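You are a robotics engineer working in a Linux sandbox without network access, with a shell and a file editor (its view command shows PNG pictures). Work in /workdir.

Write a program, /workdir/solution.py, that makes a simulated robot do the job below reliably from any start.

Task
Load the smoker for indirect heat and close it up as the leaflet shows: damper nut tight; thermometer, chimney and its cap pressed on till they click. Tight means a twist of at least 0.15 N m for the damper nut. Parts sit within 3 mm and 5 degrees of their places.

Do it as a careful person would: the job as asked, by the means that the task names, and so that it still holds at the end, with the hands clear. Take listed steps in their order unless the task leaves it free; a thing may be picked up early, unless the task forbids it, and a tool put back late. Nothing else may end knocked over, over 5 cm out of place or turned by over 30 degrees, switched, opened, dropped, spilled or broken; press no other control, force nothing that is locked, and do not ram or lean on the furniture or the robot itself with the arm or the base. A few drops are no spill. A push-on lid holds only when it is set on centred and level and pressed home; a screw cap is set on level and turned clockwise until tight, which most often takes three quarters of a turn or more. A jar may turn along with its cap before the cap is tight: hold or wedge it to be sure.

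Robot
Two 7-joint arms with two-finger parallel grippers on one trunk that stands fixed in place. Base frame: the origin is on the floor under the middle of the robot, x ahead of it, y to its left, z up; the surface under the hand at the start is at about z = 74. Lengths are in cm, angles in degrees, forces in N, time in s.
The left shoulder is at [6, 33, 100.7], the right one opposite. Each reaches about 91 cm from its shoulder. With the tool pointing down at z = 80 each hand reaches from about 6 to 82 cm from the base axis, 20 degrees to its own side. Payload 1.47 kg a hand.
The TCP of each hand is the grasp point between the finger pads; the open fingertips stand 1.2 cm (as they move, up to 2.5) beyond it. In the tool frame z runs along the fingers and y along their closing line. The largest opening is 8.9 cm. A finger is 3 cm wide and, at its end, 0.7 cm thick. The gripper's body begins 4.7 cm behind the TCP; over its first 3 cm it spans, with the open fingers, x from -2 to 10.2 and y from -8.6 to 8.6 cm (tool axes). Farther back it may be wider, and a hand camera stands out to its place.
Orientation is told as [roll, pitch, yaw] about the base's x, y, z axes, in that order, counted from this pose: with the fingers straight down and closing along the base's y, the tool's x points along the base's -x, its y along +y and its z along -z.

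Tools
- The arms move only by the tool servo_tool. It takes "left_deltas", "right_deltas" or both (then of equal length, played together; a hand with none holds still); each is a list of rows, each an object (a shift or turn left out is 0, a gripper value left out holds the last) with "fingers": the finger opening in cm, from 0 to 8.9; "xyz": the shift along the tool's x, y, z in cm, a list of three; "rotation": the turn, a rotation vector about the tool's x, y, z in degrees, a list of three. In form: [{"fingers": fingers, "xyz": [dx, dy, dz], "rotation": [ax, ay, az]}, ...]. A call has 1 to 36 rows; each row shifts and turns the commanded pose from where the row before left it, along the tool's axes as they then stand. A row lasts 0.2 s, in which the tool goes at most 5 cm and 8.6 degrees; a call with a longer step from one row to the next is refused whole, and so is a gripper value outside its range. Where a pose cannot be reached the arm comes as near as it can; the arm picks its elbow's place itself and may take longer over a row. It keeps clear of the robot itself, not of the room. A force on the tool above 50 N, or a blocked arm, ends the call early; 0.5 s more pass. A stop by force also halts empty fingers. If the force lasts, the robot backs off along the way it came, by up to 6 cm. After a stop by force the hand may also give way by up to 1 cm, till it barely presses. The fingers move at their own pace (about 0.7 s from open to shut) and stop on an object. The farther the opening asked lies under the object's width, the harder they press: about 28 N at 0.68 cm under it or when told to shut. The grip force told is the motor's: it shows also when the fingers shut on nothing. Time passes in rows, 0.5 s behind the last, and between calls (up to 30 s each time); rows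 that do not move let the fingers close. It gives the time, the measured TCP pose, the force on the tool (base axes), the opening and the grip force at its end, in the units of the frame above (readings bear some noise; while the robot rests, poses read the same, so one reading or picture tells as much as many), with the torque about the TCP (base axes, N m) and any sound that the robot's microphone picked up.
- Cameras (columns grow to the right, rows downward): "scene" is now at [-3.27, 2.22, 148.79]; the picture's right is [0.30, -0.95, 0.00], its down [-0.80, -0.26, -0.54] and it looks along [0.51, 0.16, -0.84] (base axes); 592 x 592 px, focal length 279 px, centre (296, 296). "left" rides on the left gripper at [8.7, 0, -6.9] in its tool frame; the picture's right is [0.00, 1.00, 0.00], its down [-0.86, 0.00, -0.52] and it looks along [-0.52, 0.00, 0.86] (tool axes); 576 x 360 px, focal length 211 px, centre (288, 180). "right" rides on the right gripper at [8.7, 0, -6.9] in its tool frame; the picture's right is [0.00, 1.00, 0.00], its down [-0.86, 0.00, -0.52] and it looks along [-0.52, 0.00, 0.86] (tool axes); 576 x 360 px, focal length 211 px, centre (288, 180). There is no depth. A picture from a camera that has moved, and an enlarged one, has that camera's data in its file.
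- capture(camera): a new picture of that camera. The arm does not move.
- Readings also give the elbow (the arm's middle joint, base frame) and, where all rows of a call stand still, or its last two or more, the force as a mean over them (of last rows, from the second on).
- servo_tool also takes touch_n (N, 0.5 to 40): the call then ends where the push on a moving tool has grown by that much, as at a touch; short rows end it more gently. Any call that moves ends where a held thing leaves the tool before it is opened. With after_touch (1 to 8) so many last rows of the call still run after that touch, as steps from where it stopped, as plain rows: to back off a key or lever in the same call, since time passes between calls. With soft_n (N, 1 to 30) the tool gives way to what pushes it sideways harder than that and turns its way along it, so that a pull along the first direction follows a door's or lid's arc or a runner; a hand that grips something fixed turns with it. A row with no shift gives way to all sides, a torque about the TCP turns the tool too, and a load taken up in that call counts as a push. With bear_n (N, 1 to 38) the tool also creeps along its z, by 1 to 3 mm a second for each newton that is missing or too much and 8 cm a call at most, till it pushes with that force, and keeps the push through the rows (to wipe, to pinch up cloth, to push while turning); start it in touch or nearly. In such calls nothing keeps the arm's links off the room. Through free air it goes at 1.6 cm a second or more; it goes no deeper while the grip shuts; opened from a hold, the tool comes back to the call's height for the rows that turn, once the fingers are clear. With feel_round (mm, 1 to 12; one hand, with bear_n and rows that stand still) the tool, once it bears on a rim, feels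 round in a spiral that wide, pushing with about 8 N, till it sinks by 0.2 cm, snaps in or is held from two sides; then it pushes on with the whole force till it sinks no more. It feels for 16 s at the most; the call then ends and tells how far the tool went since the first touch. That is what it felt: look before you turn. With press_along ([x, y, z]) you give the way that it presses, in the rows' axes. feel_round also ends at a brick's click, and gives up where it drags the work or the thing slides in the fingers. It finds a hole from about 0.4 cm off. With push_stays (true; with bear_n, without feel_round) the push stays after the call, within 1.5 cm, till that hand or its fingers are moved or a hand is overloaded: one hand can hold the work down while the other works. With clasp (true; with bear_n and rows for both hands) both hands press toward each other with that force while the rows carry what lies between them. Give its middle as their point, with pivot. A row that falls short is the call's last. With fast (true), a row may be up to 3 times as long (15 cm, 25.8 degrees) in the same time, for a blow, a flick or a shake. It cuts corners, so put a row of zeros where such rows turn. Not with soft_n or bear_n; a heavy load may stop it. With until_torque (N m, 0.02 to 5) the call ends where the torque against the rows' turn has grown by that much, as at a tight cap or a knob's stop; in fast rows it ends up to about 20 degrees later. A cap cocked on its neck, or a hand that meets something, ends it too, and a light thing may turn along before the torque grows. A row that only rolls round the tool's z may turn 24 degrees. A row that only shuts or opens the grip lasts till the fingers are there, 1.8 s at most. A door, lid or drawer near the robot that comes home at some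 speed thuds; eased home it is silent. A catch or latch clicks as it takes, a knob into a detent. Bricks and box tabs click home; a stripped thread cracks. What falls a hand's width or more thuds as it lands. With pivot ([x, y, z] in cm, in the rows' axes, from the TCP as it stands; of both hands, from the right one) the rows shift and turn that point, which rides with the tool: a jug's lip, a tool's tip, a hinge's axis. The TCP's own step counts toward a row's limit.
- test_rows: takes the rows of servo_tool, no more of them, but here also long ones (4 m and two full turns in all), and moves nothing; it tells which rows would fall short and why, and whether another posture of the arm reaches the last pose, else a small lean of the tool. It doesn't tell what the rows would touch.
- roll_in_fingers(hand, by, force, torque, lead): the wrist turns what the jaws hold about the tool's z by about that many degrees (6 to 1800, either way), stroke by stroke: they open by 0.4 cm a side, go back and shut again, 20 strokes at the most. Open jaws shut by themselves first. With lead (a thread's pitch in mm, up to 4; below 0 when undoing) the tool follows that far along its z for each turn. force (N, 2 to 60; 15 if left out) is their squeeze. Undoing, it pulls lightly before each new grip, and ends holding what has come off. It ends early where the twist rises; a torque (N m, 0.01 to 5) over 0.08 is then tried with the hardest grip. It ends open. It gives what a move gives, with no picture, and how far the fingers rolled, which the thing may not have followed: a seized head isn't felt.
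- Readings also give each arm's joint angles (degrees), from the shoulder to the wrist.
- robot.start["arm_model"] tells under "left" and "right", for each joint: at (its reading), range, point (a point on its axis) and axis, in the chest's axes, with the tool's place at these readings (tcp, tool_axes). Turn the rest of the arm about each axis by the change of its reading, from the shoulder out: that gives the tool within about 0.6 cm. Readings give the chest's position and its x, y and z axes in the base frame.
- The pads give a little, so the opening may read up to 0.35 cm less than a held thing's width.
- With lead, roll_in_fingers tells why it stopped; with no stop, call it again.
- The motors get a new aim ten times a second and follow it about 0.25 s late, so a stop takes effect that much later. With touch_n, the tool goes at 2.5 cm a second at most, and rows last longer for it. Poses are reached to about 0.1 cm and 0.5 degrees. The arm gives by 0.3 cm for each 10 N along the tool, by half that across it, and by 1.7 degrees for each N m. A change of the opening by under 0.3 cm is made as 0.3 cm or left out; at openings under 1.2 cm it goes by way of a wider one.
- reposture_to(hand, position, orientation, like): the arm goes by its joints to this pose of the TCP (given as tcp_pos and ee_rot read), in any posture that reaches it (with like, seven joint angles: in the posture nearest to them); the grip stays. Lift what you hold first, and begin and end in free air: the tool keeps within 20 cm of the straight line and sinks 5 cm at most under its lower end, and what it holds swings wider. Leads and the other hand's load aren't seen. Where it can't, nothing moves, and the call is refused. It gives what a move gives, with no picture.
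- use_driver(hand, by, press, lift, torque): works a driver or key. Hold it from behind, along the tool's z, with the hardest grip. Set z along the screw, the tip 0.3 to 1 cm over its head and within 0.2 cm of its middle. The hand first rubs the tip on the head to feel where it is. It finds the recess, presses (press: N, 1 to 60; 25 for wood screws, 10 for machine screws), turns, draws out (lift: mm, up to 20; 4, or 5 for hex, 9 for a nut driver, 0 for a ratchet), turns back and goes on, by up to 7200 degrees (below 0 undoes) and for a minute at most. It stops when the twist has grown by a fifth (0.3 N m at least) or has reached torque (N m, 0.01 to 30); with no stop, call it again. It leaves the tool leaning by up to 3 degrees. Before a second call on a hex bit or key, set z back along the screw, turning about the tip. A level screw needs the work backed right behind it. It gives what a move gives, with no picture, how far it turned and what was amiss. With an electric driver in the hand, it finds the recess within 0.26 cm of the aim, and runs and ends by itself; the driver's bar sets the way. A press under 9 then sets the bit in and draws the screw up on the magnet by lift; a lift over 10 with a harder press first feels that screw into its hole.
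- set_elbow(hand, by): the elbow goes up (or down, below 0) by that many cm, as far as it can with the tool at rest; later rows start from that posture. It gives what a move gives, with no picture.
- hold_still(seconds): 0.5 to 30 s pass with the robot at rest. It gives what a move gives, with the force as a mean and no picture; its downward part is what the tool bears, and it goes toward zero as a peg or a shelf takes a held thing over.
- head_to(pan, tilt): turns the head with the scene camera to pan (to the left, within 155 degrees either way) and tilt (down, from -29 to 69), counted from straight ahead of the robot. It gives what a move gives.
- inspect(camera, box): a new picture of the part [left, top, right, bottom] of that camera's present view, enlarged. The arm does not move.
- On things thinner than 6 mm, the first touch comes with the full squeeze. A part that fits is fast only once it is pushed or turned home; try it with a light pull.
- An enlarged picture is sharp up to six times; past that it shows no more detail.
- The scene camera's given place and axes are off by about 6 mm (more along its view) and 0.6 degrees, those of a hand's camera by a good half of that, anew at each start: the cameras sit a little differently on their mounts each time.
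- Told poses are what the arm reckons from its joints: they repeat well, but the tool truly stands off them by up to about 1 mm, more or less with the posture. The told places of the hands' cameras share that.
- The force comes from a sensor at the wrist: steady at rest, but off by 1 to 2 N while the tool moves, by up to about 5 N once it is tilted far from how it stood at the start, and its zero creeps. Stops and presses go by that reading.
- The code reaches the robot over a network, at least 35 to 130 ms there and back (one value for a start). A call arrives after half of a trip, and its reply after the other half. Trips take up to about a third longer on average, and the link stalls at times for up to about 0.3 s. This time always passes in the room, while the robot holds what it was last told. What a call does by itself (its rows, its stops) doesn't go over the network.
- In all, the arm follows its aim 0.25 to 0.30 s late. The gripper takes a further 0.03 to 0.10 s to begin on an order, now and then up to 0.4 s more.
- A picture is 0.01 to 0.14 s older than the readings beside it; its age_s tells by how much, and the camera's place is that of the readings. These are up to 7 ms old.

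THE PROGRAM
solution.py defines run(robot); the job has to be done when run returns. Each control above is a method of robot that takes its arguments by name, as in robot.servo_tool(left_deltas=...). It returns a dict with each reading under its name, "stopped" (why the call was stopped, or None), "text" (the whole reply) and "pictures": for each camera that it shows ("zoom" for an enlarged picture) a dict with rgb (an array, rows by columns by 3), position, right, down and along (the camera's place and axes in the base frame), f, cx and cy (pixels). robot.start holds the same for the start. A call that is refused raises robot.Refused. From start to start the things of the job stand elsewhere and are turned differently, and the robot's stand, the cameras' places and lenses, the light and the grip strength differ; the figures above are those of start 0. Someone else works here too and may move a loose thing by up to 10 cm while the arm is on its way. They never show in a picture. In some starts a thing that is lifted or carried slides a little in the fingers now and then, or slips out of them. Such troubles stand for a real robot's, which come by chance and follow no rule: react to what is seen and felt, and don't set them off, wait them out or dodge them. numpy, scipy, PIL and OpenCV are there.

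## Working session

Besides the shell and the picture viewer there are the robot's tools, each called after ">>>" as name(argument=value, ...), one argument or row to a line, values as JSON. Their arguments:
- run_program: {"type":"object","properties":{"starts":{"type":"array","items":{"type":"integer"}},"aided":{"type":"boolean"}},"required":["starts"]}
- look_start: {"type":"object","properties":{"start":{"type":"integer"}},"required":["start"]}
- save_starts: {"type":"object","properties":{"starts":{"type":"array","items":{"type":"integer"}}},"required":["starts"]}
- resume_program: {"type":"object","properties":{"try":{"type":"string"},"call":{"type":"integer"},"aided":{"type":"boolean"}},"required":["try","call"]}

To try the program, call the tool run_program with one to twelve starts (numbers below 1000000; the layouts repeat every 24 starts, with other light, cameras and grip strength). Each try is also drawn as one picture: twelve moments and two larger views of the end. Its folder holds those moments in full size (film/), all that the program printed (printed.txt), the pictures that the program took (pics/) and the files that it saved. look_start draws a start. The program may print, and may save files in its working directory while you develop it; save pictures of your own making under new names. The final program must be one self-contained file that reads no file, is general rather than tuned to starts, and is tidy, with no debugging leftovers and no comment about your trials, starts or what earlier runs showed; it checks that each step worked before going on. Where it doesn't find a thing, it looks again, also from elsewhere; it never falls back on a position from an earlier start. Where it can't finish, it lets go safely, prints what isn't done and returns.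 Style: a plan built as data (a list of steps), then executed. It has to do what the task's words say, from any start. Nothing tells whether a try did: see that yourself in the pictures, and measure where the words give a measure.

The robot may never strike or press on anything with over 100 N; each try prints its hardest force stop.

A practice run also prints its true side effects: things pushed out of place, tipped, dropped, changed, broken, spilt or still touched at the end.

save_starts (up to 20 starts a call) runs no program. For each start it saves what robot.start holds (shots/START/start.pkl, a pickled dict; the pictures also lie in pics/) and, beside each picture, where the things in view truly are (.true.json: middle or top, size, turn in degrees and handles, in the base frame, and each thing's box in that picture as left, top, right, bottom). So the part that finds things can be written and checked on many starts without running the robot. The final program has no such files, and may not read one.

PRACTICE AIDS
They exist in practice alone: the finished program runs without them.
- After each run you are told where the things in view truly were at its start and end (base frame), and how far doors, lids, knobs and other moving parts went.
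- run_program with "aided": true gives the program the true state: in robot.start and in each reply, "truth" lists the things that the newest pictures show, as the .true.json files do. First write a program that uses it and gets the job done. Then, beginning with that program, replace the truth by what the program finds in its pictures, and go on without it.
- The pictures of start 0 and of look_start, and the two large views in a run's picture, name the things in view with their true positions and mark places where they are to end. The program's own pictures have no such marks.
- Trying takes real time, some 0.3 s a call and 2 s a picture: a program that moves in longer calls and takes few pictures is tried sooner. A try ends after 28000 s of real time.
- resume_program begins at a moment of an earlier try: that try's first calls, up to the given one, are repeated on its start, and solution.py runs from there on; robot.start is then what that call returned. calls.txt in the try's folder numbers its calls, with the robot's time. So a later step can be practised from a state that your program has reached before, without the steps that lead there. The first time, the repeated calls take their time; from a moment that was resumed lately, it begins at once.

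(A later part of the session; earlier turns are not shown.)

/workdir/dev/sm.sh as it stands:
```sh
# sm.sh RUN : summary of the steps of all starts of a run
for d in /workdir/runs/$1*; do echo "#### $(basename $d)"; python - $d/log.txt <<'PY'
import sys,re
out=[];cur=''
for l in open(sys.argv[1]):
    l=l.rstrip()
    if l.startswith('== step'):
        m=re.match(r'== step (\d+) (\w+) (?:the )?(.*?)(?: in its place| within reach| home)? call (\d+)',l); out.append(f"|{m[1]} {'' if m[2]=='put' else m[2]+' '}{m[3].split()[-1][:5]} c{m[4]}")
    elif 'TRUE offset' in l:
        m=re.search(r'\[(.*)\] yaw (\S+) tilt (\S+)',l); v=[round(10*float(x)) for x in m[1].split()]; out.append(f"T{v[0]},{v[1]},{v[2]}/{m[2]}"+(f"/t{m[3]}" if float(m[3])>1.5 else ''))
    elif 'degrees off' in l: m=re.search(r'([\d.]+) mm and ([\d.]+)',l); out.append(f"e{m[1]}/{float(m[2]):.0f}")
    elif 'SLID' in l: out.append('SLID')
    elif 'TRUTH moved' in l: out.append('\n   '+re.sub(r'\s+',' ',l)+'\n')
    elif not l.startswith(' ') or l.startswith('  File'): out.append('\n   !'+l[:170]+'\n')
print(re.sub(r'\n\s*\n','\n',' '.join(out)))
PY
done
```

```bash
cd /workdir; cat src/30_vision.py
```

```text
# ------------------------------------------------------------------------------------------ vision

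class Camera:
    """A hand camera. Its offset from the told place is learnt from the pictures."""

    def __init__(self, shift=(0, 0, 0)):
        self.shift = shift            # how far its told place lies from the one that the tool's reading gives
        self.offset = np.zeros(6)
        self.certainty = np.diag(np.power([0.2, 0.2, 0.4, 0.35, 0.35, 0.35], -2))

    def learn_from_fingers(self, views):
        """Places the camera by the outline of the open fingers."""
        for reach in (0.8, 0.5, 0.3, 0.15, 0.1):
            rows, misses, weights = [], [], []
            for view in views:
                points, along = finger_edges(view.opening)
                points = apply(view.tool, points)
                scan = Scan(view, points, along @ view.tool[:3, :3].T, reach)
                miss, strength = scan.nearest()
                rows.append(view.mount_rows(points, scan.sight))
                misses.append(miss)
                weights.append(strength * 140 / len(views))
            step, normal = solve(*map(np.concatenate, (rows, misses, weights)), 0.4 * reach, self.certainty, self.offset)
            self.offset = self.offset + step
        self.certainty = normal


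def solve(rows, misses, weights, widths, prior, moved):
    """A least-squares step that ignores misses far beyond their widths, and its normal matrix."""
    step = np.zeros(len(prior))
    for _ in range(6):
        trusted = rows.T * weights / (1 + ((misses + rows @ step) / widths) ** 2) ** 2
        normal = trusted @ rows + prior
        step = -np.linalg.solve(normal, trusted @ misses + prior @ moved)
    return step, normal


class View:
    """One picture of a hand camera, with the pose of the tool that carried it."""

    def __init__(self, picture, camera, opening):
        axes = Rotation.from_matrix(np.array([picture[k] for k in ("right", "down", "along")]).T)
        self.told = frame(*np.subtract(picture["position"], camera.shift))
        self.told[:3, :3] = axes.as_matrix()
        self.camera, self.opening, self.tool = camera, opening, self.told @ inverse(CAMERA_MOUNT)
        self.focal, self.centre = picture["f"], np.array([picture["cx"], picture["cy"]]) - 0.5
        self.image = np.sqrt(picture["rgb"].astype(np.float32)) * 16
        self.size = np.array(self.image.shape[1::-1])
        self.blind = self.cover([apply(self.tool, solid) for solid in finger_solids(opening) + [PALM]], 0.1)

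    @property
    def pose(self):
        return self.told @ twist(self.camera.offset)

    @property
    def eye(self):
        return self.pose[:3, 3]

    def project(self, points):
        local = apply(inverse(self.pose), points)
        depth = np.maximum(local[..., 2], 0.3)
        return self.focal * local[..., :2] / depth[..., None] + self.centre, depth

    def cover(self, solids, margin):
        """A mask of the pixels that convex solids take up."""
        mask = np.zeros(self.size[::-1], np.uint8)
        for solid in solids:
            pixels, depth = self.project(solid)
            if depth.max() > 1:
                rim = cv2.convexHull(np.clip(pixels, -2e4, 2e4).round().astype(np.int32))
                cv2.fillConvexPoly(mask, rim, 1)
                cv2.polylines(mask, [rim], True, 1, int(2 * margin * self.focal / np.median(depth)) + 1)
        return mask

    def shows(self, points, blind=None):
        """Which points lie in the picture and clear of the gripper."""
        pixels, depth = self.project(points)
        inside = np.all((pixels > 3) & (pixels < self.size - 4), axis=-1) & (depth > 2)
        u, v = np.where(inside[..., None], pixels, 0).round().astype(int).T
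        return inside & ((self.blind if blind is None else blind)[v, u] == 0)

    def sample(self, pixels):
        pixels = pixels.astype(np.float32)
        return cv2.remap(self.image, pixels[..., 0], pixels[..., 1], cv2.INTER_LINEAR, borderMode=cv2.BORDER_REPLICATE)

    @cached_property
    def white(self):
        """The colour of the bench top: the commonest of the pale colours at the height of the table."""
        spots = np.array(list(product(np.arange(24, 86, 1.5), np.arange(-35, 60, 1.5), [TABLE])))
        spots = spots[self.shows(spots)]
        if len(spots) < 20:
            return np.full(3, 190, np.float32)
        tones = np.log(self.sample(self.project(spots)[0][None])[0] + 1)
        pale = tones[(np.ptp(tones, axis=1) < 0.2) & (tones[:, 1] > np.percentile(tones[:, 1], 80) - 0.25)]
        return np.exp(np.median(pale if len(pale) > 5 else tones, axis=0))

    def tones(self, colours):
        """Log brightness, log red/green and log blue/green of colours against the bench top."""
        level = 2 * np.log((colours + 8) / (self.white + 8))
        return np.stack([level[..., 1], level[..., 0] - level[..., 1], level[..., 2] - level[..., 1]], axis=-1)

    def tones_at(self, points):
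        points = points[self.shows(points)]
        return self.tones(self.sample(self.project(points)[0][None])[0]) if len(points) else np.zeros((0, 3))

    @cached_property
    def grain(self):
        """The size of gradient that is no more than noise."""
        return float(np.median(np.abs(cv2.Sobel(self.image[..., 1], cv2.CV_32F, 1, 0)))) / 8

    def mount_rows(self, points, sight):
        """How the points' distances from their planes of sight change with the camera's offset."""
        axes = self.pose[:3, :3]
        return -np.c_[sight @ axes, np.radians(np.cross(points - self.eye, sight)) @ axes]


class Scan:
    """What a view shows across model edges, up to reach to either side of them."""

    def __init__(self, view, points, along, reach):
        self.sight = unit(np.cross(points - view.eye, along))
        pixels, depth = view.project(points)
        tangent = unit(view.project(points + 0.01 * along)[0] - pixels)
        normal = np.c_[-tangent[:, 1], tangent[:, 0]]
        per_cm = np.sum((view.project(points + 0.01 * self.sight)[0] - pixels) * normal, axis=1) / 0.01
        pixel = np.median(depth) / view.focal
        scale = max(1.0, 0.03 / pixel)
        self.blur = np.hypot(0.6 * pixel, 0.04)
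        self.pitch = 0.5 * scale / per_cm                  # cm along the normal of the plane of sight per sample
        self.span = max(2 * reach / pixel / scale, 3)
        self.steps = np.arange(-int(self.span) - 9, int(self.span) + 10)
        grid = pixels[:, None, None] + scale * (0.5 * self.steps[:, None, None] * normal[:, None, None]
                                                + np.arange(-2, 3)[:, None] * tangent[:, None, None])
        strips = view.sample(grid.reshape(len(points), -1, 2)).reshape(len(points), -1, 5, 3)
        self.slope = slope = 2 * length(gaussian_filter1d(strips.mean(2), 1.8, axis=1, order=1))
        drift = length(strips[:, :, 3:].mean(2) - strips[:, :, :2].mean(2)) / 3
        crisp = np.maximum(slope - np.minimum(np.roll(slope, 6, 1), np.roll(slope, -6, 1)), 0) ** 2
        peak = (slope > np.roll(slope, 1, 1)) & (slope >= np.roll(slope, -1, 1)) & (np.abs(self.steps) <= self.span)
        self.strength = peak * crisp / (crisp + (1 + 1.5 * view.grain) ** 2 + 2 * drift ** 2)

    def nearest(self):
        """How far each point lies from the likeliest edge across it, and how clear that edge is."""
        merit = self.strength * self.slope ** 0.2 * np.exp(-1.4 * (self.steps / self.span) ** 2)
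        rows, best = np.arange(len(merit)), np.clip(merit.argmax(1), 1, len(self.steps) - 2)
        before, top, after = (self.slope[rows, best + k] for k in (-1, 0, 1))
        between = 0.5 * np.clip((before - after) / (before - 2 * top + after - 1e-9), -1, 1)
        return -(self.steps[best] + between) * self.pitch, self.strength[rows, best]

    def votes(self, shifts, width):
        """How clear an edge each point would lie on after each of the shifts (one column for each)."""
        sigma = max(width, self.blur) / np.median(np.abs(self.pitch))
        spread = self.strength.copy()
        for k in range(1, int(2 * sigma) + 2):
            fall = np.exp(-0.5 * (k / sigma) ** 2)
            spread = np.maximum(spread, fall * np.maximum(np.roll(self.strength, k, 1), np.roll(self.strength, -k, 1)))
        index = np.clip(np.rint(shifts / self.pitch[:, None]).astype(int) - self.steps[0], 0, len(self.steps) - 1)
        return np.take_along_axis(spread, index, axis=1)


def hidden_by(things, points, eye):
    hidden = np.zeros(len(points), bool)
    for thing in things:
        rays, to_middle = eye - points, thing.middle - points
        share = np.clip(np.sum(rays * to_middle, axis=1) / np.sum(rays ** 2, axis=1), 0, 1)
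        index = np.flatnonzero((length(to_middle - share[:, None] * rays) < thing.kind.shape.radius) & ~hidden)
        if len(index):
            into = inverse(thing.pose)
            hidden[index] = thing.kind.shape.hides(apply(into, points[index]), apply(into, eye))
    return hidden


def visible_edges(thing, views, others, most=400):
    """For each view that shows the thing: edge points in its own frame, their directions and lengths."""
    edges, others = {}, [other for other in others if other is not thing]
    for view in views:
        if view.shows(apply(thing.pose, thing.kind.shape.surface)).any():
            points, along, span = thing.trace or thing.kind.shape.outline(apply(inverse(thing.pose), view.eye))
            index = np.flatnonzero(view.shows(apply(thing.pose, points)))
            stride = len(index) // most + 1
            index = index[::stride]
            index = index[~hidden_by(others, apply(thing.pose, points[index]), view.eye)]
            if len(index) > 5:
                edges[view] = points[index], along[index], span[index] * stride
    return edges


ON_TABLE = (2, 2, 0.001, 0.01, 0.01, 20)
ANY_WAY = (1, 1, 1, 15, 15, 20)
DICE = np.random.default_rng(0).uniform(-1, 1, (700, 6)) * np.r_[0, np.ones(699)][:, None]


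def scans_of(thing, edges, reach, axes):
    """For each view: its scan of the thing's edges, their lengths, and how a motion shifts each across itself."""
    for view, (points, along, span) in edges.items():
        points = apply(thing.pose, points)
        scan = Scan(view, points, along @ thing.pose[:3, :3].T, reach)
        yield view, scan, span, np.c_[scan.sight @ axes, np.radians(np.cross(points - thing.middle, scan.sight)) @ axes]


def nudge(thing, motion, axes):
    pivot = frame(*thing.middle)
    thing.pose = pivot @ twist(np.r_[axes @ motion[:3], axes @ motion[3:]]) @ inverse(pivot) @ thing.pose


def vote(thing, edges, spread, reach, axes):
    """The motion, up to reach, that puts most of the thing's edges on edges in the views."""
    scans = list(scans_of(thing, edges, 1.5 * reach, axes))
    scope = np.minimum(1.5 * np.array(spread), np.repeat([reach, np.degrees(reach / thing.kind.shape.radius)], 3))
    motions = DICE * scope
    for width in (reach / 5, 0):
        tally = sum((span / scan.blur) @ scan.votes(rows @ motions.T, width) for _, scan, span, rows in scans)
        ranked = motions[np.argsort(-tally * (1 - 0.01 * np.sum(np.square(motions / spread), axis=1)))]
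        motions = np.resize(ranked[:10], DICE.shape) + 0.22 * DICE * scope
    return ranked[0]


def fit(things, views, others=(), spread=ON_TABLE, reach=0.7, axes=np.eye(3), calibrate=False, most=400):
    """Moves the things, by up to about reach, till their edges lie on those in the views.

    spread tells how far each may be off, along and about the given axes. With calibrate the
    cameras' offsets are improved too.
    """
    cameras = list(dict.fromkeys(view.camera for view in views)) if calibrate else []
    prior = block_diag(*[np.diag(np.power(spread, -2.0))] * len(things), *(camera.certainty for camera in cameras))
    moved = np.zeros((len(things) + len(cameras), 6))
    for i, thing in enumerate(things):
        edges = visible_edges(thing, views, others, min(most, 120))
        if edges and not calibrate:
            moved[i] = vote(thing, edges, spread, reach, axes)
            nudge(thing, moved[i], axes)
    edges = [visible_edges(thing, views, others, most) for thing in things]
    for reach in (0.4, 0.3, 0.2, 0.12, 0.08) if calibrate else (0.2, 0.12, 0.08):
        terms = []
        for i, thing in enumerate(things):
            for view, scan, span, own in scans_of(thing, edges[i], reach, axes):
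                miss, strength = scan.nearest()
                rows = np.zeros((len(miss), *moved.shape))
                rows[:, i] = own
                if calibrate:
                    points = apply(thing.pose, edges[i][view][0])
                    rows[:, len(things) + cameras.index(view.camera)] = view.mount_rows(points, scan.sight)
                terms.append((rows.reshape(len(miss), -1), miss, strength * span / scan.blur ** 2 / np.sqrt(1 + span.sum() / 10),
                              np.full(len(miss), max(0.35 * reach, 1.3 * scan.blur))))
        if not terms:
            break
        step, normal = solve(*map(np.concatenate, zip(*terms)), prior, moved.ravel())
        moved += step.reshape(-1, 6)
        for thing, motion in zip(things, step.reshape(-1, 6)):
            nudge(thing, motion, axes)
        for camera, motion in zip(cameras, step.reshape(-1, 6)[len(things):]):
            camera.offset = camera.offset + motion
    for thing, seen in zip(things, edges):
        thing.support = support_of(thing, seen)
    for k, camera in enumerate(cameras, len(things)):
        own = slice(6 * k, 6 * k + 6)
        camera.certainty = inverse(inverse(normal)[own, own] + np.diag(np.repeat([0.01, 0.03], 3) ** 2))


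def support_of(thing, edges):
    """The share of the thing's visible edges that the views bear out. A glimpse of it counts for little."""
    found = seen = most = 0.0
    for _, scan, span, _ in scans_of(thing, edges, 0.15, np.eye(3)):
        miss, strength = scan.nearest()
        found += np.sum(span * strength * np.exp(-0.5 * (miss / (1.5 * scan.blur)) ** 2)) / scan.blur
        seen += span.sum() / scan.blur
        most = max(most, span.sum())
    return found / (seen + 1e-9) * min(1.0, most / (2.5 * thing.kind.shape.radius))


def trace_of(thing, view, others):
    """The thing's edges as a view shows them: each model point is moved onto the edge next to it."""
    edges = visible_edges(Thing(thing.kind, thing.pose), [view], others)
    for _, scan, span, _ in scans_of(thing, edges, 0.2, np.eye(3)):
        (points, along, _), (miss, strength) = edges[view], scan.nearest()
        return points - miss[:, None] * scan.sight @ thing.pose[:3, :3], along, span * strength


def tone_of(thing, views, others=()):
    """The median tone of a thing's upper side in the views."""
    points = apply(thing.pose, thing.kind.shape.middle + 0.8 * (top_points(thing.kind, thing.pose) - thing.kind.shape.middle))
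    others = [other for other in others if other is not thing]
    tones = np.vstack([view.tones_at(points[~hidden_by(others, points, view.eye)]) for view in views])
    return np.median(tones, axis=0) if len(tones) else np.zeros(3)


def top_points(kind, pose):
    """Points of the surface that show from above, in the kind's own frame."""
    points = kind.shape.surface
    points = points[~kind.shape.hides(points, apply(inverse(pose), pose[:3, 3] + (0, 0, 500)))]
    return points[::len(points) // 60 + 1]


def tone_match(kind, tones):
    return 1 / (1 + 0.25 * np.sum(np.square((tones - np.float32(kind.tone)) / np.float32([0.5, 0.12, 0.15])), axis=-1))


class Sweep:
    """The views laid over each other on level planes, where a part's outline shows at its own height."""

    CELL, STEP, TURNS = 0.3, 0.5, 8

    def __init__(self, views, low, high, masked=()):
        self.low = np.array(low, float)
        self.size = tuple(((np.array(high) - low) / self.CELL).astype(int))
        self.views = [(v, 1 - (v.blind | v.cover(masked, 0.2))) for v in views]
        self.levels = {}

    def level(self, z):
        """Edge strength by direction, and tone, on the plane nearest to z."""
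        key = round((z - TABLE) / self.STEP)
        if key not in self.levels:
            self.levels[key] = self.merge(TABLE + key * self.STEP)
        return self.levels[key]

    def merge(self, z):
        cells = np.array([[0, self.CELL, self.low[0]], [self.CELL, 0, self.low[1]], [0, 0, z], [0, 0, 1]])
        x, y = np.meshgrid(*(low + self.CELL * np.arange(n, dtype=np.float32) for low, n in zip(self.low, self.size)),
                           indexing="ij")
        total, weights = np.zeros((*self.size, 5), np.float32), np.zeros(self.size, np.float32)
        for view, free in self.views:
            lens = np.array([[view.focal, 0, view.centre[0]], [0, view.focal, view.centre[1]], [0, 0, 1]])
            warp = lens @ inverse(view.pose)[:3] @ cells
            eye = view.eye
            blurred = cv2.GaussianBlur(view.image, None, max(0.4, 0.4 * self.CELL * view.focal / (eye[2] - z)))
            flat = cv2.warpPerspective(blurred, warp, self.size[::-1], flags=cv2.WARP_INVERSE_MAP | cv2.INTER_LINEAR)
            valid = cv2.warpPerspective(free, warp, self.size[::-1], flags=cv2.WARP_INVERSE_MAP | cv2.INTER_NEAREST)
            ahead = (x - eye[0]) * view.pose[0, 2] + (y - eye[1]) * view.pose[1, 2] + (z - eye[2]) * view.pose[2, 2] > 2
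            steep = (eye[2] - z) ** 2 / ((x - eye[0]) ** 2 + (y - eye[1]) ** 2 + (eye[2] - z) ** 2)
            weight = (cv2.erode(valid, None) * ahead * steep ** 2).astype(np.float32)
            dx, dy = cv2.Sobel(flat, cv2.CV_32F, 0, 1) / 8, cv2.Sobel(flat, cv2.CV_32F, 1, 0) / 8
            xx, yy, xy = (cv2.transform(p, np.ones((1, 3))) for p in (dx * dx, dy * dy, dx * dy))
            energy = xx + yy + 15
            total += weight[..., None] * np.dstack([(xx - yy) / energy, 2 * xy / energy, view.tones(flat)])
            weights += weight
        cos, sin = (cv2.GaussianBlur(total[..., k] / (weights + 0.1), None, 0.7) for k in (0, 1))
        doubled = 2 * np.pi * np.arange(self.TURNS) / self.TURNS
        return ([np.float32(np.cos(a)) * cos + np.float32(np.sin(a)) * sin for a in doubled],
                total[..., 2:] / (weights[..., None] + 1e-6))

    def gather(self, total, plane, point):
        """Adds what the plane holds at an offset from each cell."""
        shifts = np.round(point[:2] / self.CELL).astype(int)
        if np.all(np.abs(shifts) < self.size):
            to = tuple(slice(max(-s, 0), n - max(s, 0)) for s, n in zip(shifts, self.size))
            source = tuple(slice(max(s, 0), n - max(-s, 0)) for s, n in zip(shifts, self.size))
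            total[to] += plane[source]

    def candidates(self, kind, rest, count, yaws=None):
        """The likeliest poses of a kind that lies in a rest pose (which holds its height), with their scores."""
        shape = kind.shape
        points, along, span = shape.outline(apply(inverse(rest), apply(rest, shape.middle) + (0, 0, 300)))
        points, along = apply(rest, points), along @ rest[:3, :3].T
        span = span * (np.abs(along[:, 2]) < 0.8)
        chosen = np.searchsorted(np.cumsum(span), (np.arange(90) + 0.5) / 90 * span.sum())
        points, along = points[chosen], along[chosen]
        tops = apply(rest, shape.middle + 0.7 * (top_points(kind, rest)[::4] - shape.middle))
        height = np.percentile(points[:, 2], 70)
        likeness = tone_match(kind, self.level(height)[1])
        if yaws is None:
            arc = 360 if rest[2, 2] < 0.99 else 360 / kind.fold if kind.fold else 0
            yaws = np.linspace(0, arc, int(arc / min(15, 40 / shape.radius)) + 1, endpoint=False)
        best, best_yaw = np.full(self.size, -1, np.float32), np.zeros(self.size, np.float32)
        for yaw in yaws:
            edges, tones = np.zeros(self.size, np.float32), np.zeros(self.size, np.float32)
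            directions = np.arctan2(along[:, 1], along[:, 0]) + np.radians(yaw + 90)
            for point, direction in zip(apply(frame(yaw=yaw), points), directions):
                self.gather(edges, self.level(point[2])[0][round(direction / np.pi * self.TURNS) % self.TURNS], point)
            for point in apply(frame(yaw=yaw), tops):
                self.gather(tones, likeness, point)
            score = (edges / len(points) + 0.05) * tones / len(tops)
            best_yaw[score > best] = yaw
            np.maximum(best, score, out=best)
        peaks = np.argwhere(best == cv2.dilate(best, np.ones((9, 9), np.uint8)))
        peaks = peaks[np.argsort(-best[tuple(peaks.T)])[:count]]
        return [(best[i, j], frame(*(self.low + self.CELL * np.array([i, j])), 0, best_yaw[i, j]) @ rest) for i, j in peaks]


def find_bench(views):
    """Of the rectangles whose edges the views show, the one that is palest within against without."""
    def paleness(pose, beyond):
        x, y = 32.8 + beyond, 49 + beyond
        line = np.linspace([(-x, -y, 0), (-x, -y, 0), (-x, y, 0)], [(-x, y, 0), (0, -y, 0), (0, y, 0)], 40)
        return tone_match(BENCH, np.vstack([view.tones_at(apply(pose, line.reshape(-1, 3))) for view in views])).mean()

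    guesses = Sweep(views, (15, -60), (100, 80)).candidates(BENCH, frame(z=TABLE), 20, [0])
    bench = Thing(BENCH, max(guesses, key=lambda guess: guess[0] * (paleness(guess[1], -1.2) - paleness(guess[1], 1.2)))[1])
    fit([bench], views)
    return bench.pose


def overlap(a, b):
    """The larger share of one thing that lies within the other's hull."""
    if length(a.middle - b.middle) > a.kind.shape.radius + b.kind.shape.radius:
        return 0.0
    shares = []
    for one, other in ((a, b), (b, a)):
        points, planes = one.kind.shape.surface, other.kind.shape.hull_planes
        points = apply(inverse(other.pose) @ one.pose, points[::len(points) // 150 + 1])
        shares.append(np.mean((points @ planes[:, :3].T + planes[:, 3]).max(1) < -0.1))
    return max(shares)


def best_views(views, point, count):
    """The views that show a point from nearest and steepest."""
    def worth(view):
        ray = view.eye - point
        return view.shows(point + block(-2, 2, -2, 2, 0, 0)).mean() * view.focal * ray[2] / (ray @ ray)
    return sorted(views, key=worth, reverse=True)[:count]


def search(kinds, views, known, low, high, floors, least):
    """Finds things of the listed kinds between the corners low and high, if their merit reaches least.

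    floors lists the level surfaces that they may lie on, as (the thing it belongs to, height).
    """
    solid = [t for t in known if all(t is not owner for owner, _ in floors) and t.kind is not BENCH]
    masked = [apply(t.pose, t.kind.shape.hull) for t in solid]
    masked += [apply(t.pose, part) for t in known if t.kind is BENCH
               for part in OVERHANG + BENCH_EDGES + SURROUNDINGS.shape.solids[1:]]
    sweep, options = Sweep(views, low, high, masked), []
    for kind in dict.fromkeys(kinds):
        guesses = [(score, Thing(kind, pose)) for (owner, height), rest in product(floors, kind.rests)
                   for score, pose in sweep.candidates(kind, raised(rest, height), 20)
                   if lies_over(apply(pose, kind.shape.middle), owner)]
        guesses = [thing for _, thing in sorted(guesses, key=lambda guess: -guess[0])
                   if all(overlap(thing, other) < 0.15 for other in solid)]
        for guess in guesses[:kinds.count(kind) + (2 if kind.shape.radius > 6 else 7)]:
            near = best_views(views, guess.middle, 5)
            options += [weigh(Thing(kind, guess.pose @ mistake), near, known) for mistake in kind.mistakes]
            if any(owner.kind is BOARD and lies_over(guess.middle, owner) for owner, _ in floors):
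                options.append(weigh(guess, near, known, ANY_WAY))
    found, missing = [], list(kinds)
    for merit, thing in sorted(options, key=lambda option: -option[0]):
        if merit > least and thing.kind in missing and all(overlap(thing, other) < 0.15 for other in found + solid):
            found.append(thing)
            missing.remove(thing.kind)
    return found


def weigh(thing, views, known, spread=ON_TABLE):
    """Fits a guess, and returns its merit with it."""
    fit([thing], views, known, spread)
    merit = thing.support * tone_match(thing.kind, tone_of(thing, views, known)) ** 0.5
    if thing.kind.details:
        details = Thing(Kind("details", thing.kind.details), thing.pose)
        merit *= 0.7 + 0.6 * support_of(details, visible_edges(details, views, [*known, thing]))
    return merit * (1 if spread is ON_TABLE else 0.9), thing


def lies_over(point, owner):
    shape = owner.kind.shape
    beyond = np.abs(apply(inverse(owner.pose), point) - shape.middle) - np.ptp(shape.corners, axis=0) / 2
    return np.all(beyond[:2] < ((0, 10) if owner.kind is BENCH else 2))


def straighten(thing):
    """Turns a round thing about its own axis so that its y lies level, as grips on a lying part need it."""
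    if thing.kind.fold == 0 and np.hypot(*thing.pose[2, :2]) > 0.05:
        thing.pose = thing.pose @ frame(yaw=np.degrees(np.arctan2(thing.pose[2, 1], thing.pose[2, 0])))


def pose_freely(thing, views, known, heights):
    """Fits a small thing that may lie any way, trying many tilts; a rest on one of the heights is preferred."""
    kind, options = thing.kind, []
    for tilt in (0, 25, 50, 75, 100, 130, 180):
        for heading in np.arange(0, 360, 45 if 0 < tilt < 180 else 360):
            lean = frame(yaw=heading) @ turn(y=tilt) @ frame(yaw=yaw_of(thing.pose) - heading)
            guess = Thing(kind, frame(*thing.middle) @ lean @ frame(*-kind.shape.middle))
            fit([guess], views, known, ANY_WAY, 0.8, most=80)
            options.append(guess)
    options = sorted(options, key=lambda guess: -guess.support)[:4]
    for guess in options:
        fit([guess], views, known, ANY_WAY, 0.3)
    best = max(options, key=lambda guess: guess.support)
    thing.pose, thing.support = best.pose, 0.93 * best.support
    for guess, flip, rest, height in product(options[:2], kind.flips, kind.rests, heights):
        pose = guess.pose @ flip
        if abs(tilt_of(pose) - tilt_of(rest)) < 12:
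            heading = np.degrees(np.arctan2(pose[1, 2], pose[0, 2])) if tilt_of(rest) else yaw_of(pose)
            resting = Thing(kind, frame(*guess.middle[:2], height, heading) @ rest)
            if abs(resting.middle[2] - guess.middle[2]) < 0.5:
                fit([resting], views, known, ON_TABLE, 0.3)
                if resting.support > thing.support:
                    thing.pose, thing.support = resting.pose, resting.support
    straighten(thing)
```

```bash
cd /workdir; cat src/10_geometry.py; sh dev/sm.sh 020 | grep -v "Not done" | cut -c1-900
```

```text
# ---------------------------------------------------------------------------------------- geometry

def frame(x=0.0, y=0.0, z=0.0, yaw=0.0):
    c, s = np.cos(np.radians(yaw)), np.sin(np.radians(yaw))
    return np.array([[c, -s, 0, x], [s, c, 0, y], [0, 0, 1, z], [0, 0, 0, 1.0]])


def turn(x=0.0, y=0.0, z=0.0):
    """The pose turned by a rotation vector."""
    pose = np.eye(4)
    pose[:3, :3] = cv2.Rodrigues(np.radians([x, y, z]))[0]
    return pose


def twist(motion):
    """The pose of a shift and a rotation vector; the inverse of motion_of."""
    return frame(*motion[:3]) @ turn(*motion[3:])


def motion_of(pose):
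    return np.r_[pose[:3, 3], Rotation.from_matrix(pose[:3, :3]).as_rotvec(degrees=True)]


def inverse(pose):
    return np.linalg.inv(pose)


def apply(pose, points):
    return np.asarray(points) @ pose[:3, :3].T + pose[:3, 3]


def raised(pose, by):
    return frame(z=by) @ pose


def length(vectors):
    return np.linalg.norm(vectors, axis=-1)


def unit(vectors):
    return vectors / (length(vectors)[..., None] + 1e-12)


def angle_between(a, b):
    return np.degrees(np.arccos(np.clip(np.sum(unit(a) * unit(b), axis=-1), -1, 1)))


def yaw_of(pose):
    return np.degrees(np.arctan2(pose[..., 1, 0] - pose[..., 0, 1], pose[..., 0, 0] + pose[..., 1, 1]))


def tilt_of(pose):
    return np.degrees(np.arccos(np.clip(pose[..., 2, 2], -1, 1)))


def gap(a, b):
    """The distance and the angle between two poses."""
    motion = motion_of(inverse(a) @ b)
    return length(motion[:3]), length(motion[3:])


def between(a, b, share):
    motion = motion_of(inverse(a) @ b)
    return a @ twist(share * motion)


def spread_out(poses, points):
    """The points as they stand at each of the poses, as arrays of x, y and z."""
    return np.moveaxis(poses[:, :3, :3].astype(np.float32) @ points.T.astype(np.float32)
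                       + poses[:, :3, 3:].astype(np.float32), 1, 0)


def block(x0, x1, y0, y1, z0, z1):
    return np.array(list(product((x0, x1), (y0, y1), (z0, z1))), float)


def circle(radius, z, x=0.0, y=0.0, sides=32):
    a = np.arange(sides) * 2 * np.pi / sides
    return np.c_[x + radius * np.cos(a), y + radius * np.sin(a), np.full(sides, z)]


def cylinder(radius, z0, z1, x=0.0, y=0.0, sides=32):
    return np.vstack([circle(radius, z, x, y, sides) for z in (z0, z1)])


def oblong(half_x, half_y, z, radius=0.0):
    """A level rectangle with rounded corners, as a closed line."""
    arc = np.linspace(0, 90, 7) if radius else np.array([45.0])
    a = np.radians(np.concatenate([arc + 90 * k for k in range(4)]))
    sx, sy = np.repeat([1, -1, -1, 1], len(arc)), np.repeat([1, 1, -1, -1], len(arc))
    return np.c_[sx * (half_x - radius) + radius * np.cos(a),
                 sy * (half_y - radius) + radius * np.sin(a), np.full(len(a), z)]


def rod(start, end, radius):
    axis = unit(np.subtract(end, start, dtype=float))
    across = unit(np.cross(axis, (0, 0, 1) if abs(axis[2]) < 0.9 else (1, 0, 0)))
    ring = circle(radius, 0, sides=12) @ np.array([across, np.cross(axis, across), axis])
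    return np.vstack([ring + start, ring + end])


def walls(section):
    """Four mitred walls round a rectangle, from the (half x, half y, z) corners of their section."""
    return [np.array([[x * (s if end else t), y * (t if end else s), z] for x, y, z in section for t in BOTH])
            for s in BOTH for end in (True, False)]


def lump(half_x, half_y, half_z, round_up, round_about):
    """A superellipsoid that stands on z = 0."""
    def power(t, e):
        return np.sign(t) * np.abs(t) ** e
    u, v = np.meshgrid(np.radians(np.arange(0, 360, 15)), np.radians(np.arange(-80, 81, 20)))
    girth = power(np.cos(v), round_up)
    return np.stack([half_x * girth * power(np.cos(u), round_about), half_y * girth * power(np.sin(u), round_about),
                     half_z * (1 + power(np.sin(v), round_up))], axis=-1).reshape(-1, 3)


def skin(solid, spacing):
    """Points all over the surface of a convex solid."""
    points = []
    for a, b, c in solid[ConvexHull(solid).simplices]:
        n = int(max(length(b - a), length(c - a), length(c - b)) / spacing * 1.5) + 1
        i, j = np.triu_indices(n + 1)
        points.append(a + np.outer(i / n, b - a) + np.outer((j - i) / n, c - a))
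    points = np.vstack([solid] + points)
    return points[np.unique(np.round(points / spacing), axis=0, return_index=True)[1]]


class Shape:
    """Convex solids, with closed lines (marks) on their level faces where holes and dials show."""

    CREASE = np.cos(np.radians(38))

    def __init__(self, solids, marks=(), spacing=0.3):
        self.solids = solids
        self.corners = np.vstack(solids)
        self.middle = (self.corners.min(0) + self.corners.max(0)) / 2
        self.radius = length(self.corners - self.middle).max()
        self.balls = np.array([[*s.mean(0), length(s - s.mean(0)).max()] for s in solids])
        self.planes, edges = [], []
        for solid in solids:
            hull = ConvexHull(solid)
            faces = hull.equations
            self.planes.append(faces[np.unique(faces.round(4), axis=0, return_index=True)[1]])
            for i, corner in product(range(len(faces)), range(3)):
                j = hull.neighbors[i, corner]
                if j > i and faces[i, :3] @ faces[j, :3] < 0.99995:
                    edges.append((*solid[np.delete(hull.simplices[i], corner)], faces[i, :3], faces[j, :3]))
        for mark in marks:
            facing = (0, 0, 1.0 if mark[0, 2] > 0 else -1.0)
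            edges += [(a, b, facing, facing) for a, b in zip(mark, np.roll(mark, 1, axis=0))]
        a, b, face_a, face_b = np.array(edges).transpose(1, 0, 2)
        counts = np.maximum(np.round(length(b - a) / spacing), 1).astype(int)
        edge = np.repeat(np.arange(len(a)), counts)
        share = np.concatenate([(np.arange(n) + 0.5) / n for n in counts])[:, None]
        self.points = a[edge] * (1 - share) + b[edge] * share
        self.along, self.span = unit(b - a)[edge], (length(b - a) / counts)[edge]
        self.face_a, self.face_b = face_a[edge], face_b[edge]
        bend = np.sum(self.face_a * self.face_b, axis=1)
        self.sharp = (bend < self.CREASE) | (bend == 1)

    def hides(self, points, eye):
        """Which of the points this shape hides from the eye."""
        hidden = np.zeros(len(points), bool)
        rays, to_balls = eye - points, self.balls[None, :, :3] - points[:, None]
        share = np.clip(np.einsum("psk,pk->ps", to_balls, rays) / np.sum(rays ** 2, axis=1)[:, None], 0, 1)
        near = length(to_balls - share[..., None] * rays[:, None]) < self.balls[:, 3]
        for planes, close in zip(self.planes, near.T):
            index = np.flatnonzero(close & ~hidden)
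            if len(index):
                a = points[index] @ planes[:, :3].T + planes[:, 3] + 0.02
                b = planes[:, :3] @ eye + planes[:, 3] + 0.02
                crossing = a / (a - b + 1e-12)
                enter = np.where(a > 0, np.where(b >= 0, 9, crossing), 0).max(1)
                leave = np.where((a <= 0) & (b > 0), crossing, 1).min(1)
                hidden[index] = enter < leave
        return hidden

    def outline(self, eye):
        """The edge points that show from the eye, their directions and the length each stands for."""
        rays = eye - self.points
        front_a, front_b = np.sum(rays * self.face_a, axis=1) > 0, np.sum(rays * self.face_b, axis=1) > 0
        index = np.flatnonzero((front_a != front_b) | (self.sharp & front_a & front_b))
        index = index[~self.hides(self.points[index], eye)]
        grazing = unit(np.cross(self.face_a[index] + self.face_b[index], rays[index]))
        along = np.where(self.sharp[index, None], self.along[index], grazing)
        seen_length = np.abs(np.sum(self.along[index] * np.cross(unit(np.cross(rays[index], along)),
                                                                  unit(rays[index])), axis=1))
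        return self.points[index], along, self.span[index] * seen_length

    @cached_property
    def hull(self):
        return self.corners[ConvexHull(self.corners).vertices]

    @cached_property
    def hull_planes(self):
        return ConvexHull(self.hull).equations

    @cached_property
    def surface(self):
        return np.vstack([skin(solid, max(0.4, self.radius / 12)) for solid in self.solids])
#### 020_start25
|0 find parts c0 |1 baske c32 e0.5/0 T0,0,0/0 |2 briqu c63 SLID e1.2/1 T-1,-1,0/2 |3 briqu c96 SLID e1.1/1 T2,-2,0/-5 |4 briqu c122 e2.6/0 T1,1,0/-1 |5 briqu c151 e6.5/1 T-4,-3,0/-1 
   !put the briquette in its place: the briquette is off its place
 |5 briqu c183 
   !put the briquette in its place: there is no way to grip the briquette
 |5 briqu c189 
   !put the briquette in its place: there is no way to grip the briquette
 |5 briqu c195 
   !put the briquette in its place: there is no way to grip the briquette
   !END calls 204 t 292.4 real 503

#### 020_start27
|0 find parts c0 |1 baske c32 e0.0/0 T-1,0,0/0 |2 briqu c64 e0.7/2 T1,0,0/0 |3 briqu c95 e1.8/0 T-2,0,0/1 |4 briqu c120 e3.0/0 T3,0,0/0 |5 briqu c152 e3.3/1 T-4,-1,0/0 |6 briqu c184 e3.3/0 T3,0,0/-1 |7 briqu c216 e2.8/1 T-3,0,0/0 |8 stick c246 e1.8/0 T-1,-2,0/1 |9 stick c272 e1.1/1 T0,1,0/-1 |10 pan c295 
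   !put the drip pan in its place: the drip pan is hemmed in
 |10 pan c322 SLID e1.0/0 T0,-1,0/0 |11 baffl c359 e1.0/0 T-2,-1,0/0 |12 cup c391 
   !put the grease cup in its place: the grease cup is not where it was
 |12 cup c422 SLID SLID 
   !put the grease cup in its place: the grease cup does not go down
 |12 cup c500 e1.9/0 |13 grate c550 e0.7/0 T-2,1,0/0 |14 brisk c583 e0.4/0 T-2,-2,0/0 |15 bring dampe c613 |16 bring nut c613 |17 bring therm c613 |18 bring pipe c613 |19 bring cap c613 |20 lid c613 e0.7/0 T-2,-1,0/0 |21 dampe c645 e0.3/0 T0,0,0/0 |22 nut c685 e0.5/0 |23 tighten nut c719 |24 therm c734 
   !put the thermometer in its place: the thermometer does not go down
 |24 therm c826 
   !put the thermometer in its place: the thermometer does not go down
 |24 therm c891 
   !put the thermometer in its place: the thermometer does not go down
 |24 therm c952 SLID 
   !put the thermometer in its place: the thermometer does not go down
   !END calls 1018 t 1885.5 real 3573

#### 020_start28
|0 find parts c0 |1 baske c33 
    TRUTH moved smoker lid [46. 38.8 79.2] -> [46.8 35.9 79.2] tilt 0 call 35
 e0.4/0 T-1,1,0/0 |2 briqu c63 SLID e1.7/0 T-2,0,0/-1 |3 briqu c96 e1.0/0 T-1,-1,0/-1 |4 briqu c119 e2.3/3 T-1,1,0/-3 |5 briqu c153 e2.6/0 T-3,-1,0/-1 |6 briqu c185 SLID e4.4/0 T-3,-3,0/0 
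   !put the briquette in its place: the briquette is off its place
 |6 briqu c214 
   !put the briquette in its place: there is no way to grip the briquette
 |6 briqu c220 
   !put the briquette in its place: there is no way to grip the briquette
 |6 briqu c226 
   !put the briquette in its place: there is no way to grip the briquette
   !END calls 235 t 341.6 real 581

#### 020_start32
|0 find parts c0 |1 baske c32 e0.7/0 T-1,1,0/0 |2 briqu c69 SLID e2.9/2 T3,0,0/3 |3 briqu c102 SLID e0.8/0 T0,-1,0/0 |4 briqu c128 e2.0/5 T0,1,0/-5 |5 briqu c158 e1.3/0 T1,0,0/0 |6 briqu c186 e3.7/0 T-3,-1,0/1 |7 briqu c223 
   !put the briquette in its place: there is no way for the left arm
 |7 briqu c247 SLID SLID 
   !put the briquette in its place: there is no way for the left arm
 |7 briqu c279 e4.0/1 T-3,2,0/0 |8 stick c318 SLID e1.5/1 T-1,-1,0/-1 |9 stick c341 SLID e0.3/0 T1,-1,0/0 |10 pan c366 e1.9/0 T-1,-1,0/0 |11 baffl c408 e0.6/0 T-2,0,0/0 |12 cup c444 e0.9/0 |13 grate c481 e0.6/0 T-1,0,0/0 |14 brisk c512 e0.6/0 T-2,0,0/0 |15 bring dampe c545 |16 bring nut c581 |17 bring therm c581 |18 bring pipe c581 |19 bring cap c581 |20 lid c581 e0.9/0 T-1,1,0/0 |21 dampe c611 e0.3/0 T0,0,0/0 |22 nut c644 e0.8/0 |23 tighten nut c685 |24 therm c701 
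   !put the thermometer in its place: the thermometer does not go down
 |24 therm c758 
   !put the thermometer in its place: the thermometer does not go down
 |24 therm c822 
   !put the thermometer in its place: the thermometer does not go down
 |24 therm c887 SLID 
   !put the thermometer in its place: the thermometer does not go down
   !END calls 963 t 1689.2 real 3134
```

```bash
cd /workdir; cat dev/drops.py; python dev/drops.py 020 briq; cat dev/p6.py | head -40; cat dev/dry.py | head -60
```

```text
"""where dropped parts land, in the tool's level axes (x across, y closing; y sign so that the hand leans to +y)"""
from fake import *
import re,glob
for f in sorted(glob.glob(f'/workdir/runs/{sys.argv[1]}*/log.txt')):
    d=f[:-7]
    for s in open(f).read().split('== step ')[1:]:
        if sys.argv[2] not in s[:60] or 'TRUE offset' not in s: continue
        ch=re.findall(r'drop ([\d.]+) tilts (\S+) tip\[(.*?)\]',s)[-1]; L=s.split('\n')
        i=max(k for k,l in enumerate(L) if l.startswith('  load v')); v=int(re.search(r'v(\d+)',L[i])[1]); true=np.array(re.search(r'true\[(.*?)\]',L[i])[1].split(),float); tt=re.search(r'tilt (\S+)',L[i])[1]
        est=np.array(re.search(r'at\[(.*?)\]',L[i])[1].split(),float)
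        j=next(k for k in range(i,len(L)) if re.search(r' g0\.[0-3] ',L[k])); m=re.search(r'p(\[.*?\]) r(\[.*?\])',L[j]); p,r=eval(m[1]),eval(m[2])
        P=frame(*p); P[:3,:3]=Rotation.from_euler('xyz',r,degrees=True).as_matrix(); P=P@DOWN
        v2=int(re.search(r'refit v(\d+)','\n'.join(L[j:]))[1]); tr=pickle.load(open(f'{d}v{v2:03d}.pkl','rb'))['truth']; a=apply(P,true)
        x=min(tr,key=lambda x:length(np.array(x['centre'])-a)); move=np.array(x['centre'])-a
        y=unit(P[:3,1]*[1,1,0]); up=-P[:3,2]; y*=np.sign(up@y+1e-6); xx=np.cross(y,[0,0,1]); xx*=np.sign(up@xx+1e-6)
        print(d[-3:-1],s[:2],'drop',ch[0],ch[1],'tipz',ch[2].split()[2],'roll %.0f pitch %.0f'%(np.degrees(np.arcsin(up@y)),np.degrees(np.arcsin(up@xx))),'tilt',tt,'esterr',(est-true).round(2),'move',np.array([move@xx,move@y,move[2]]).round(2),re.search(r'TRUE offset \D*(\[.*)',s)[1])
25 2  drop 0.20 0/0/0 tipz 1. roll 0 pitch 4 tilt 0 esterr [-0.36 -0.01  0.06] move [-0.2   0.1  -0.31] [-0.08 -0.09 -0.  ] yaw 2 tilt 0
25 3  drop 0.20 0/0/0 tipz 1. roll 1 pitch 8 tilt 0 esterr [-0.34  0.02  0.08] move [-0.29  0.09 -1.04] [ 0.18 -0.15 -0.  ] yaw -5 tilt 0
25 4  drop 1.69 16/28/14 tipz 1.01 roll 26 pitch 11 tilt 14 esterr [-0.11 -0.04  0.06] move [-0.09 -0.17 -1.77] [ 0.13  0.13 -0.  ] yaw -1 tilt 0
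25 5  drop 1.69 16/28/14 tipz 1.01 roll 25 pitch 11 tilt 15 esterr [-0.01 -0.02  0.08] move [-0.28 -0.62 -1.76] [-0.39 -0.32 -0.  ] yaw -1 tilt 0
27 2  drop 0.20 0/0/0 tipz 1. roll 0 pitch 0 tilt 1 esterr [ 0.08  0.   -0.01] move [-0.06 -0.01 -0.13] [ 0.12  0.   -0.  ] yaw 0 tilt 0
27 3  drop 0.20 0/0/0 tipz 1. roll 0 pitch 0 tilt 0 esterr [-0.09 -0.05  0.05] move [-0.02  0.03 -0.29] [-0.22  0.   -0.  ] yaw 1 tilt 0
27 4  drop 2.28 12/26/14 tipz 1.01 roll 26 pitch 0 tilt 14 esterr [ 0.   -0.03  0.04] move [-0.03  0.41 -2.36] [ 0.32 -0.03 -0.  ] yaw 0 tilt 0
27 5  drop 1.69 16/28/14 tipz 1.01 roll 25 pitch 11 tilt 12 esterr [ 0.08 -0.01  0.01] move [ 0.06 -0.43 -1.74] [-0.38 -0.07 -0.  ] yaw 0 tilt 0
27 6  drop 1.40 12/12/0 tipz 1.01 roll 12 pitch 0 tilt 1 esterr [-0.07 -0.06  0.01] move [-0.03  0.24 -1.41] [ 0.28 -0.03 -0.  ] yaw -1 tilt 0
27 7  drop 1.36 12/12/0 tipz 1.01 roll 6 pitch 10 tilt 1 esterr [ 0.02 -0.03  0.06] move [ 0.07 -0.35 -1.39] [-0.32  0.03 -0.  ] yaw 0 tilt 0
28 2  drop 0.20 0/0/0 tipz 1. roll 0 pitch 2 tilt 2 esterr [ 0.07  0.   -0.02] move [-0.08  0.06 -0.09] [-0.18  0.05 -0.  ] yaw -1 tilt 0
28 3  drop 0.20 0/0/0 tipz 1. roll 0 pitch 0 tilt 0 esterr [0.04 0.   0.08] move [-0.03 -0.02 -0.3 ] [-0.12 -0.06 -0.  ] yaw -1 tilt 0
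28 4  drop 1.69 16/28/14 tipz 1.01 roll 25 pitch 11 tilt 14 esterr [ 0.12 -0.04  0.03] move [-0.02 -0.06 -1.82] [-0.07  0.12 -0.  ] yaw -3 tilt 0
28 5  drop 1.69 16/28/14 tipz 1.01 roll 25 pitch 11 tilt 14 esterr [-0.02  0.08  0.04] move [-0.14 -0.21 -1.76] [-0.29 -0.12 -0.  ] yaw -1 tilt 0
28 6  drop 1.11 6/6/0 tipz 1. roll 6 pitch 6 tilt 6 esterr [-0.13  0.07  0.09] move [-0.11 -0.4  -1.7 ] [-0.3  -0.29 -0.  ] yaw 0 tilt 0
32 2  drop 0.20 0/0/0 tipz 1. roll 0 pitch 5 tilt 1 esterr [-0.33  0.02  0.03] move [ 0.03 -0.02 -0.93] [ 0.32  0.   -0.  ] yaw 3 tilt 0
32 3  drop 0.20 0/0/0 tipz 1. roll 0 pitch 1 tilt 1 esterr [-0.04 -0.03  0.01] move [-0.02  0.   -0.18] [-0.02 -0.1  -0.  ] yaw 0 tilt 0
32 4  drop 1.69 16/28/14 tipz 1.01 roll 26 pitch 11 tilt 14 esterr [-0.03  0.02  0.04] move [-0.11 -0.01 -1.76] [ 0.02  0.07 -0.  ] yaw -5 tilt 0
32 5  drop 1.85 12/26/14 tipz 1.01 roll 26 pitch 0 tilt 13 esterr [-0.03 -0.01  0.07] move [-0.01  0.1  -1.99] [ 0.12  0.03 -0.  ] yaw 0 tilt 0
32 6  drop 1.36 12/12/0 tipz 1.01 roll 6 pitch 10 tilt 0 esterr [-0.01 -0.02  0.05] move [ 0.04 -0.22 -1.45] [-0.32 -0.13 -0.  ] yaw 1 tilt 0
32 7  drop 1.35 21/8/14 tipz 1.03 roll 6 pitch 6 tilt 14 esterr [-0.08  0.01  0.02] move [ 0.08 -0.3  -1.47] [-0.32  0.23 -0.  ] yaw 0 tilt 0
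"""explain the first failure of a dry run"""
from dry import *
def explain(job,part,goal,mt):
    sc=job.scene; T=sc.things; kind=part.kind; box=job.the(FIREBOX)
    O=job.handler.options([part],tipped(kind,goal),mt)
    print(kind.name,part.middle,'axis',part.pose[:3,2],'box',box.pose[:2,3],round(yaw_of(box.pose)),'shelf x',round(sc.bench.pose[0,3]+21.9,1),'y',sc.bench.pose[1,3].round(),'goal',goal[:3,3],'options',len(O))
    print('   near',[(t.kind.name[:8],(t.middle-part.middle)[:2].round().tolist()) for t in T[1:] if t is not part and not t.base and length(t.middle-part.middle)<t.kind.shape.radius+8])
    here,there=Site(sc.arms,T,part,part.middle),Site(sc.arms,T,part,goal[:3,3])
    for hold in kind.holds:
        cl,ca,_=grips_of(hold)
        for nm,P,rel,w,m in(('pick',part.pose@(kind.symmetries[None]@cl[:,None]).reshape(-1,4,4),here.with_part,hold.width+.7,70),('place',goal@(kind.symmetries[None]@ca[:,None]).reshape(-1,4,4),there.fine,release_opening(hold.width),mt)):
            P=P[tilt_of(P@DOWN)<=m]
            if not len(P): continue
            lift=np.min([rel.hand_lift(P,x,.1) for x in((w,w+1.1) if nm=='pick' else (w,))],axis=0)
            if nm=='place': P[:,2,3]+=np.clip(lift,0,kind.may_drop); lift=lift-np.clip(lift,0,kind.may_drop)
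            cr=np.minimum(shelf_room(sc.bench,P,hand_points(w)),shelf_room(sc.bench,raised(P,HEAD_ROOM),hand_points(w)))<.6
            st=np.array([a.strain(P) for a in sc.arms]); al=np.array([here.coarse.arm_lift(a,P) for a in sc.arms]); ok=(lift<=0)
            f=lambda m,v=st:v[:,m].min(1).round(2) if m.any() else None
            print('  ',nm,len(P),'clear',ok.sum(),f(ok),'+shelf',(ok&~cr).sum(),f(ok&~cr),'armlift',f(ok&~cr,np.where(st<1,al,99)),'best lift reachable',lift[(st.min(0)<1)&~cr].min(initial=99).round(2))
    for t in O[:3]:
        arm=t.arm; pick, place = t.origin @ t.grip, raised(t.goal @ t.carry, t.drop); scene=sc
        a,b=scene.hover_over(arm, pick, 7), scene.hover_over(arm, place, 7)
        there = route(arm, scene.relief(), arm.pose, a, t.opening)
        on=route(arm, scene.relief(part), a,b, t.hold.width, apply(inverse(t.carry), part.kind.shape.surface))
        print('  ',desc(t),bool(there),bool(on),arm.strain(np.array([a,b])),arm.heading(np.array([a,b]))[1],(a-pick)[2,3],(b-place)[2,3])
_go=Scene.go
def go(s,arm,pose,opening=None,then=()):
    try: return _go(s,arm,pose,opening,then)
    except Setback:
        print('  go failed',arm.name,arm.pose[:3,3],'tilt %.0f'%tilt_of(arm.pose@DOWN),'->',pose[:3,3],'tilt %.0f'%tilt_of(pose@DOWN),arm.load and arm.load.kind.name,'strain',arm.strain(np.array([arm.pose,pose])),'head',arm.heading(np.array([arm.pose,pose]))[1],'shelf',round(s.bench.pose[0,3]+21.9,1)); raise
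Scene.go=go
_prep=Put.prepare
def prep(s,job):
    try: return _prep(s,job)
    except Setback as e:
        if 'grip' in str(e): explain(job,job.loose(s.part)[0],s.goal(job),s.fit.max_tilt)
        raise
Put.prepare=prep
_mr=Job.make_room
def mr(job):
"""whole job on a kinematic fake robot, no vision. dry.py [-v] layout[:seed] ..."""
from fake import *
import io,contextlib,traceback
V='-v' in sys.argv
class G: width=0; log=[]
def servo_tool(s,**k):
    if k.get('touch_n')==2.5: return s.read()
    for h in HANDS:
        for row in k.get(h+'_deltas',[]):
            s.rows+=1; s.P[h]=s.P[h]@twist(np.r_[row.get('xyz',[0,0,0]),row.get('rotation',[0,0,0])])
            if 'fingers' in row: s.w[h]=max(row['fingers'],G.width)
    return {**s.read(),'heard':'snap' if k.get('bear_n',0)>10 else None}
Fake.servo_tool=servo_tool
Fake.roll_in_fingers=lambda s,**k:{**s.read(),'stopped':'torque asked for'}
Arm.look=lambda *a,**k:None
def refit(s,t,*a,**k): t.support=1; t.views=(1,); return True
Scene.refit=refit; Scene.survey=lambda *a:None; sol.trace_of=lambda *a:None
Scene.examine=lambda s,t:(s.look_round(t.middle,t.kind.shape.radius+3*t.kind.small,2+t.kind.small),setattr(t,'views',(1,)))
Handler.check_load=lambda *a:None; Landing.sight=lambda s:None
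def wrap(cls,name,before=None,after=None):
    f=getattr(cls,name)
    def g(*a,**k):
        if before: before(*a,**k)
        r=f(*a,**k)
        if after: after(r,*a,**k)
        return r
    setattr(cls,name,g)
def short(k): return k.name.split()[-1][:5]
def desc(x): return f"{short(x.part.kind)} {x.arm.name[0]} c{x.cost:.1f}"+(f' d{x.drop:.1f}' if x.drop else '')+f' t{tilt_of(x.origin@x.grip@DOWN):.0f}/{tilt_of(x.goal@x.carry@DOWN):.0f}'+(f' tip{tilt_of(x.goal):.0f}' if tilt_of(x.goal)>1 else '')
def onpick(s,x):
    G.width=x.hold.width
    if V or x.cost>(12 if x.part.kind is BRIQUETTE else 7): G.log.append(desc(x))
wrap(Handler,'pick',onpick,lambda *a:setattr(G,'width',0))
wrap(Handler,'grip_in_place',lambda s,p,h,*a:setattr(G,'width',h.width),lambda *a:setattr(G,'width',0))
wrap(Handler,'set_aside',lambda s,x,**k:G.log.append('STAGE '+desc(x)))
wrap(Handler,'draw_firebox',None,lambda r,s,b,by:G.log.append(f'DRAW {r} {b.pose[:2,3].round(1)}'))
wrap(Handler,'touch_top',None,lambda r,s,p,o:tilt_of(r.pose@DOWN)>1 and G.log.append(f'press {short(p.kind)} t{tilt_of(r.pose@DOWN):.0f}'))
def shuffle(job,seed):
    """moves loose things about a little, as other layouts might"""
    rng=np.random.default_rng(seed); T=job.scene.inventory; B=T[0].pose
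    for t in T[1:]:
        if t.kind is BOARD: continue
        for _ in range(20):
            big=t.kind is FIREBOX; m=frame(*t.middle[:2]); new=frame(*rng.uniform(-1,1,2)*(0.5 if big else 5))@m@frame(yaw=rng.uniform(-1,1)*(12 if big else 180 if t.kind.small else 30))@inverse(m)@t.pose
            c=apply(inverse(B)@new,t.kind.shape.hull)
            rel=Relief([o for o in T if o is not t],new[:3,3])
            if np.abs(c[:,0]).max()<31 and np.abs(c[:,1]).max()<47 and not ((c[:,0]>21.9)&(np.abs(c[:,1])<22.4)).any() and c[:,2].min()<.1 and rel.lift(new[None],t.kind.shape.surface,1.5)[0]<.05: t.pose=new; break
if __name__=='__main__':
  sol.ATTEMPTS=2
  for arg in [a for a in sys.argv[1:] if a!='-v']:
    s,*seed=map(int,arg.split(':')); job=world(s); G.log=[]; G.width=0; t0=time.time(); out=io.StringIO()
    if seed: shuffle(job,seed[0])
    with contextlib.redirect_stdout(out): job.work(); job.retire()
    bad=[l for l in out.getvalue().split('\n') if l and 'degrees off' not in l]
    print(arg,f'{time.time()-t0:.0f}s rows {job.scene.arms[0].robot.rows}','; '.join(G.log+bad),'LEFT %d %s'%(len(job.left),[t.middle.round() for t in job.scene.inventory if t.kind is job.left[0].part][:1]) if job.left else '',flush=True)
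```

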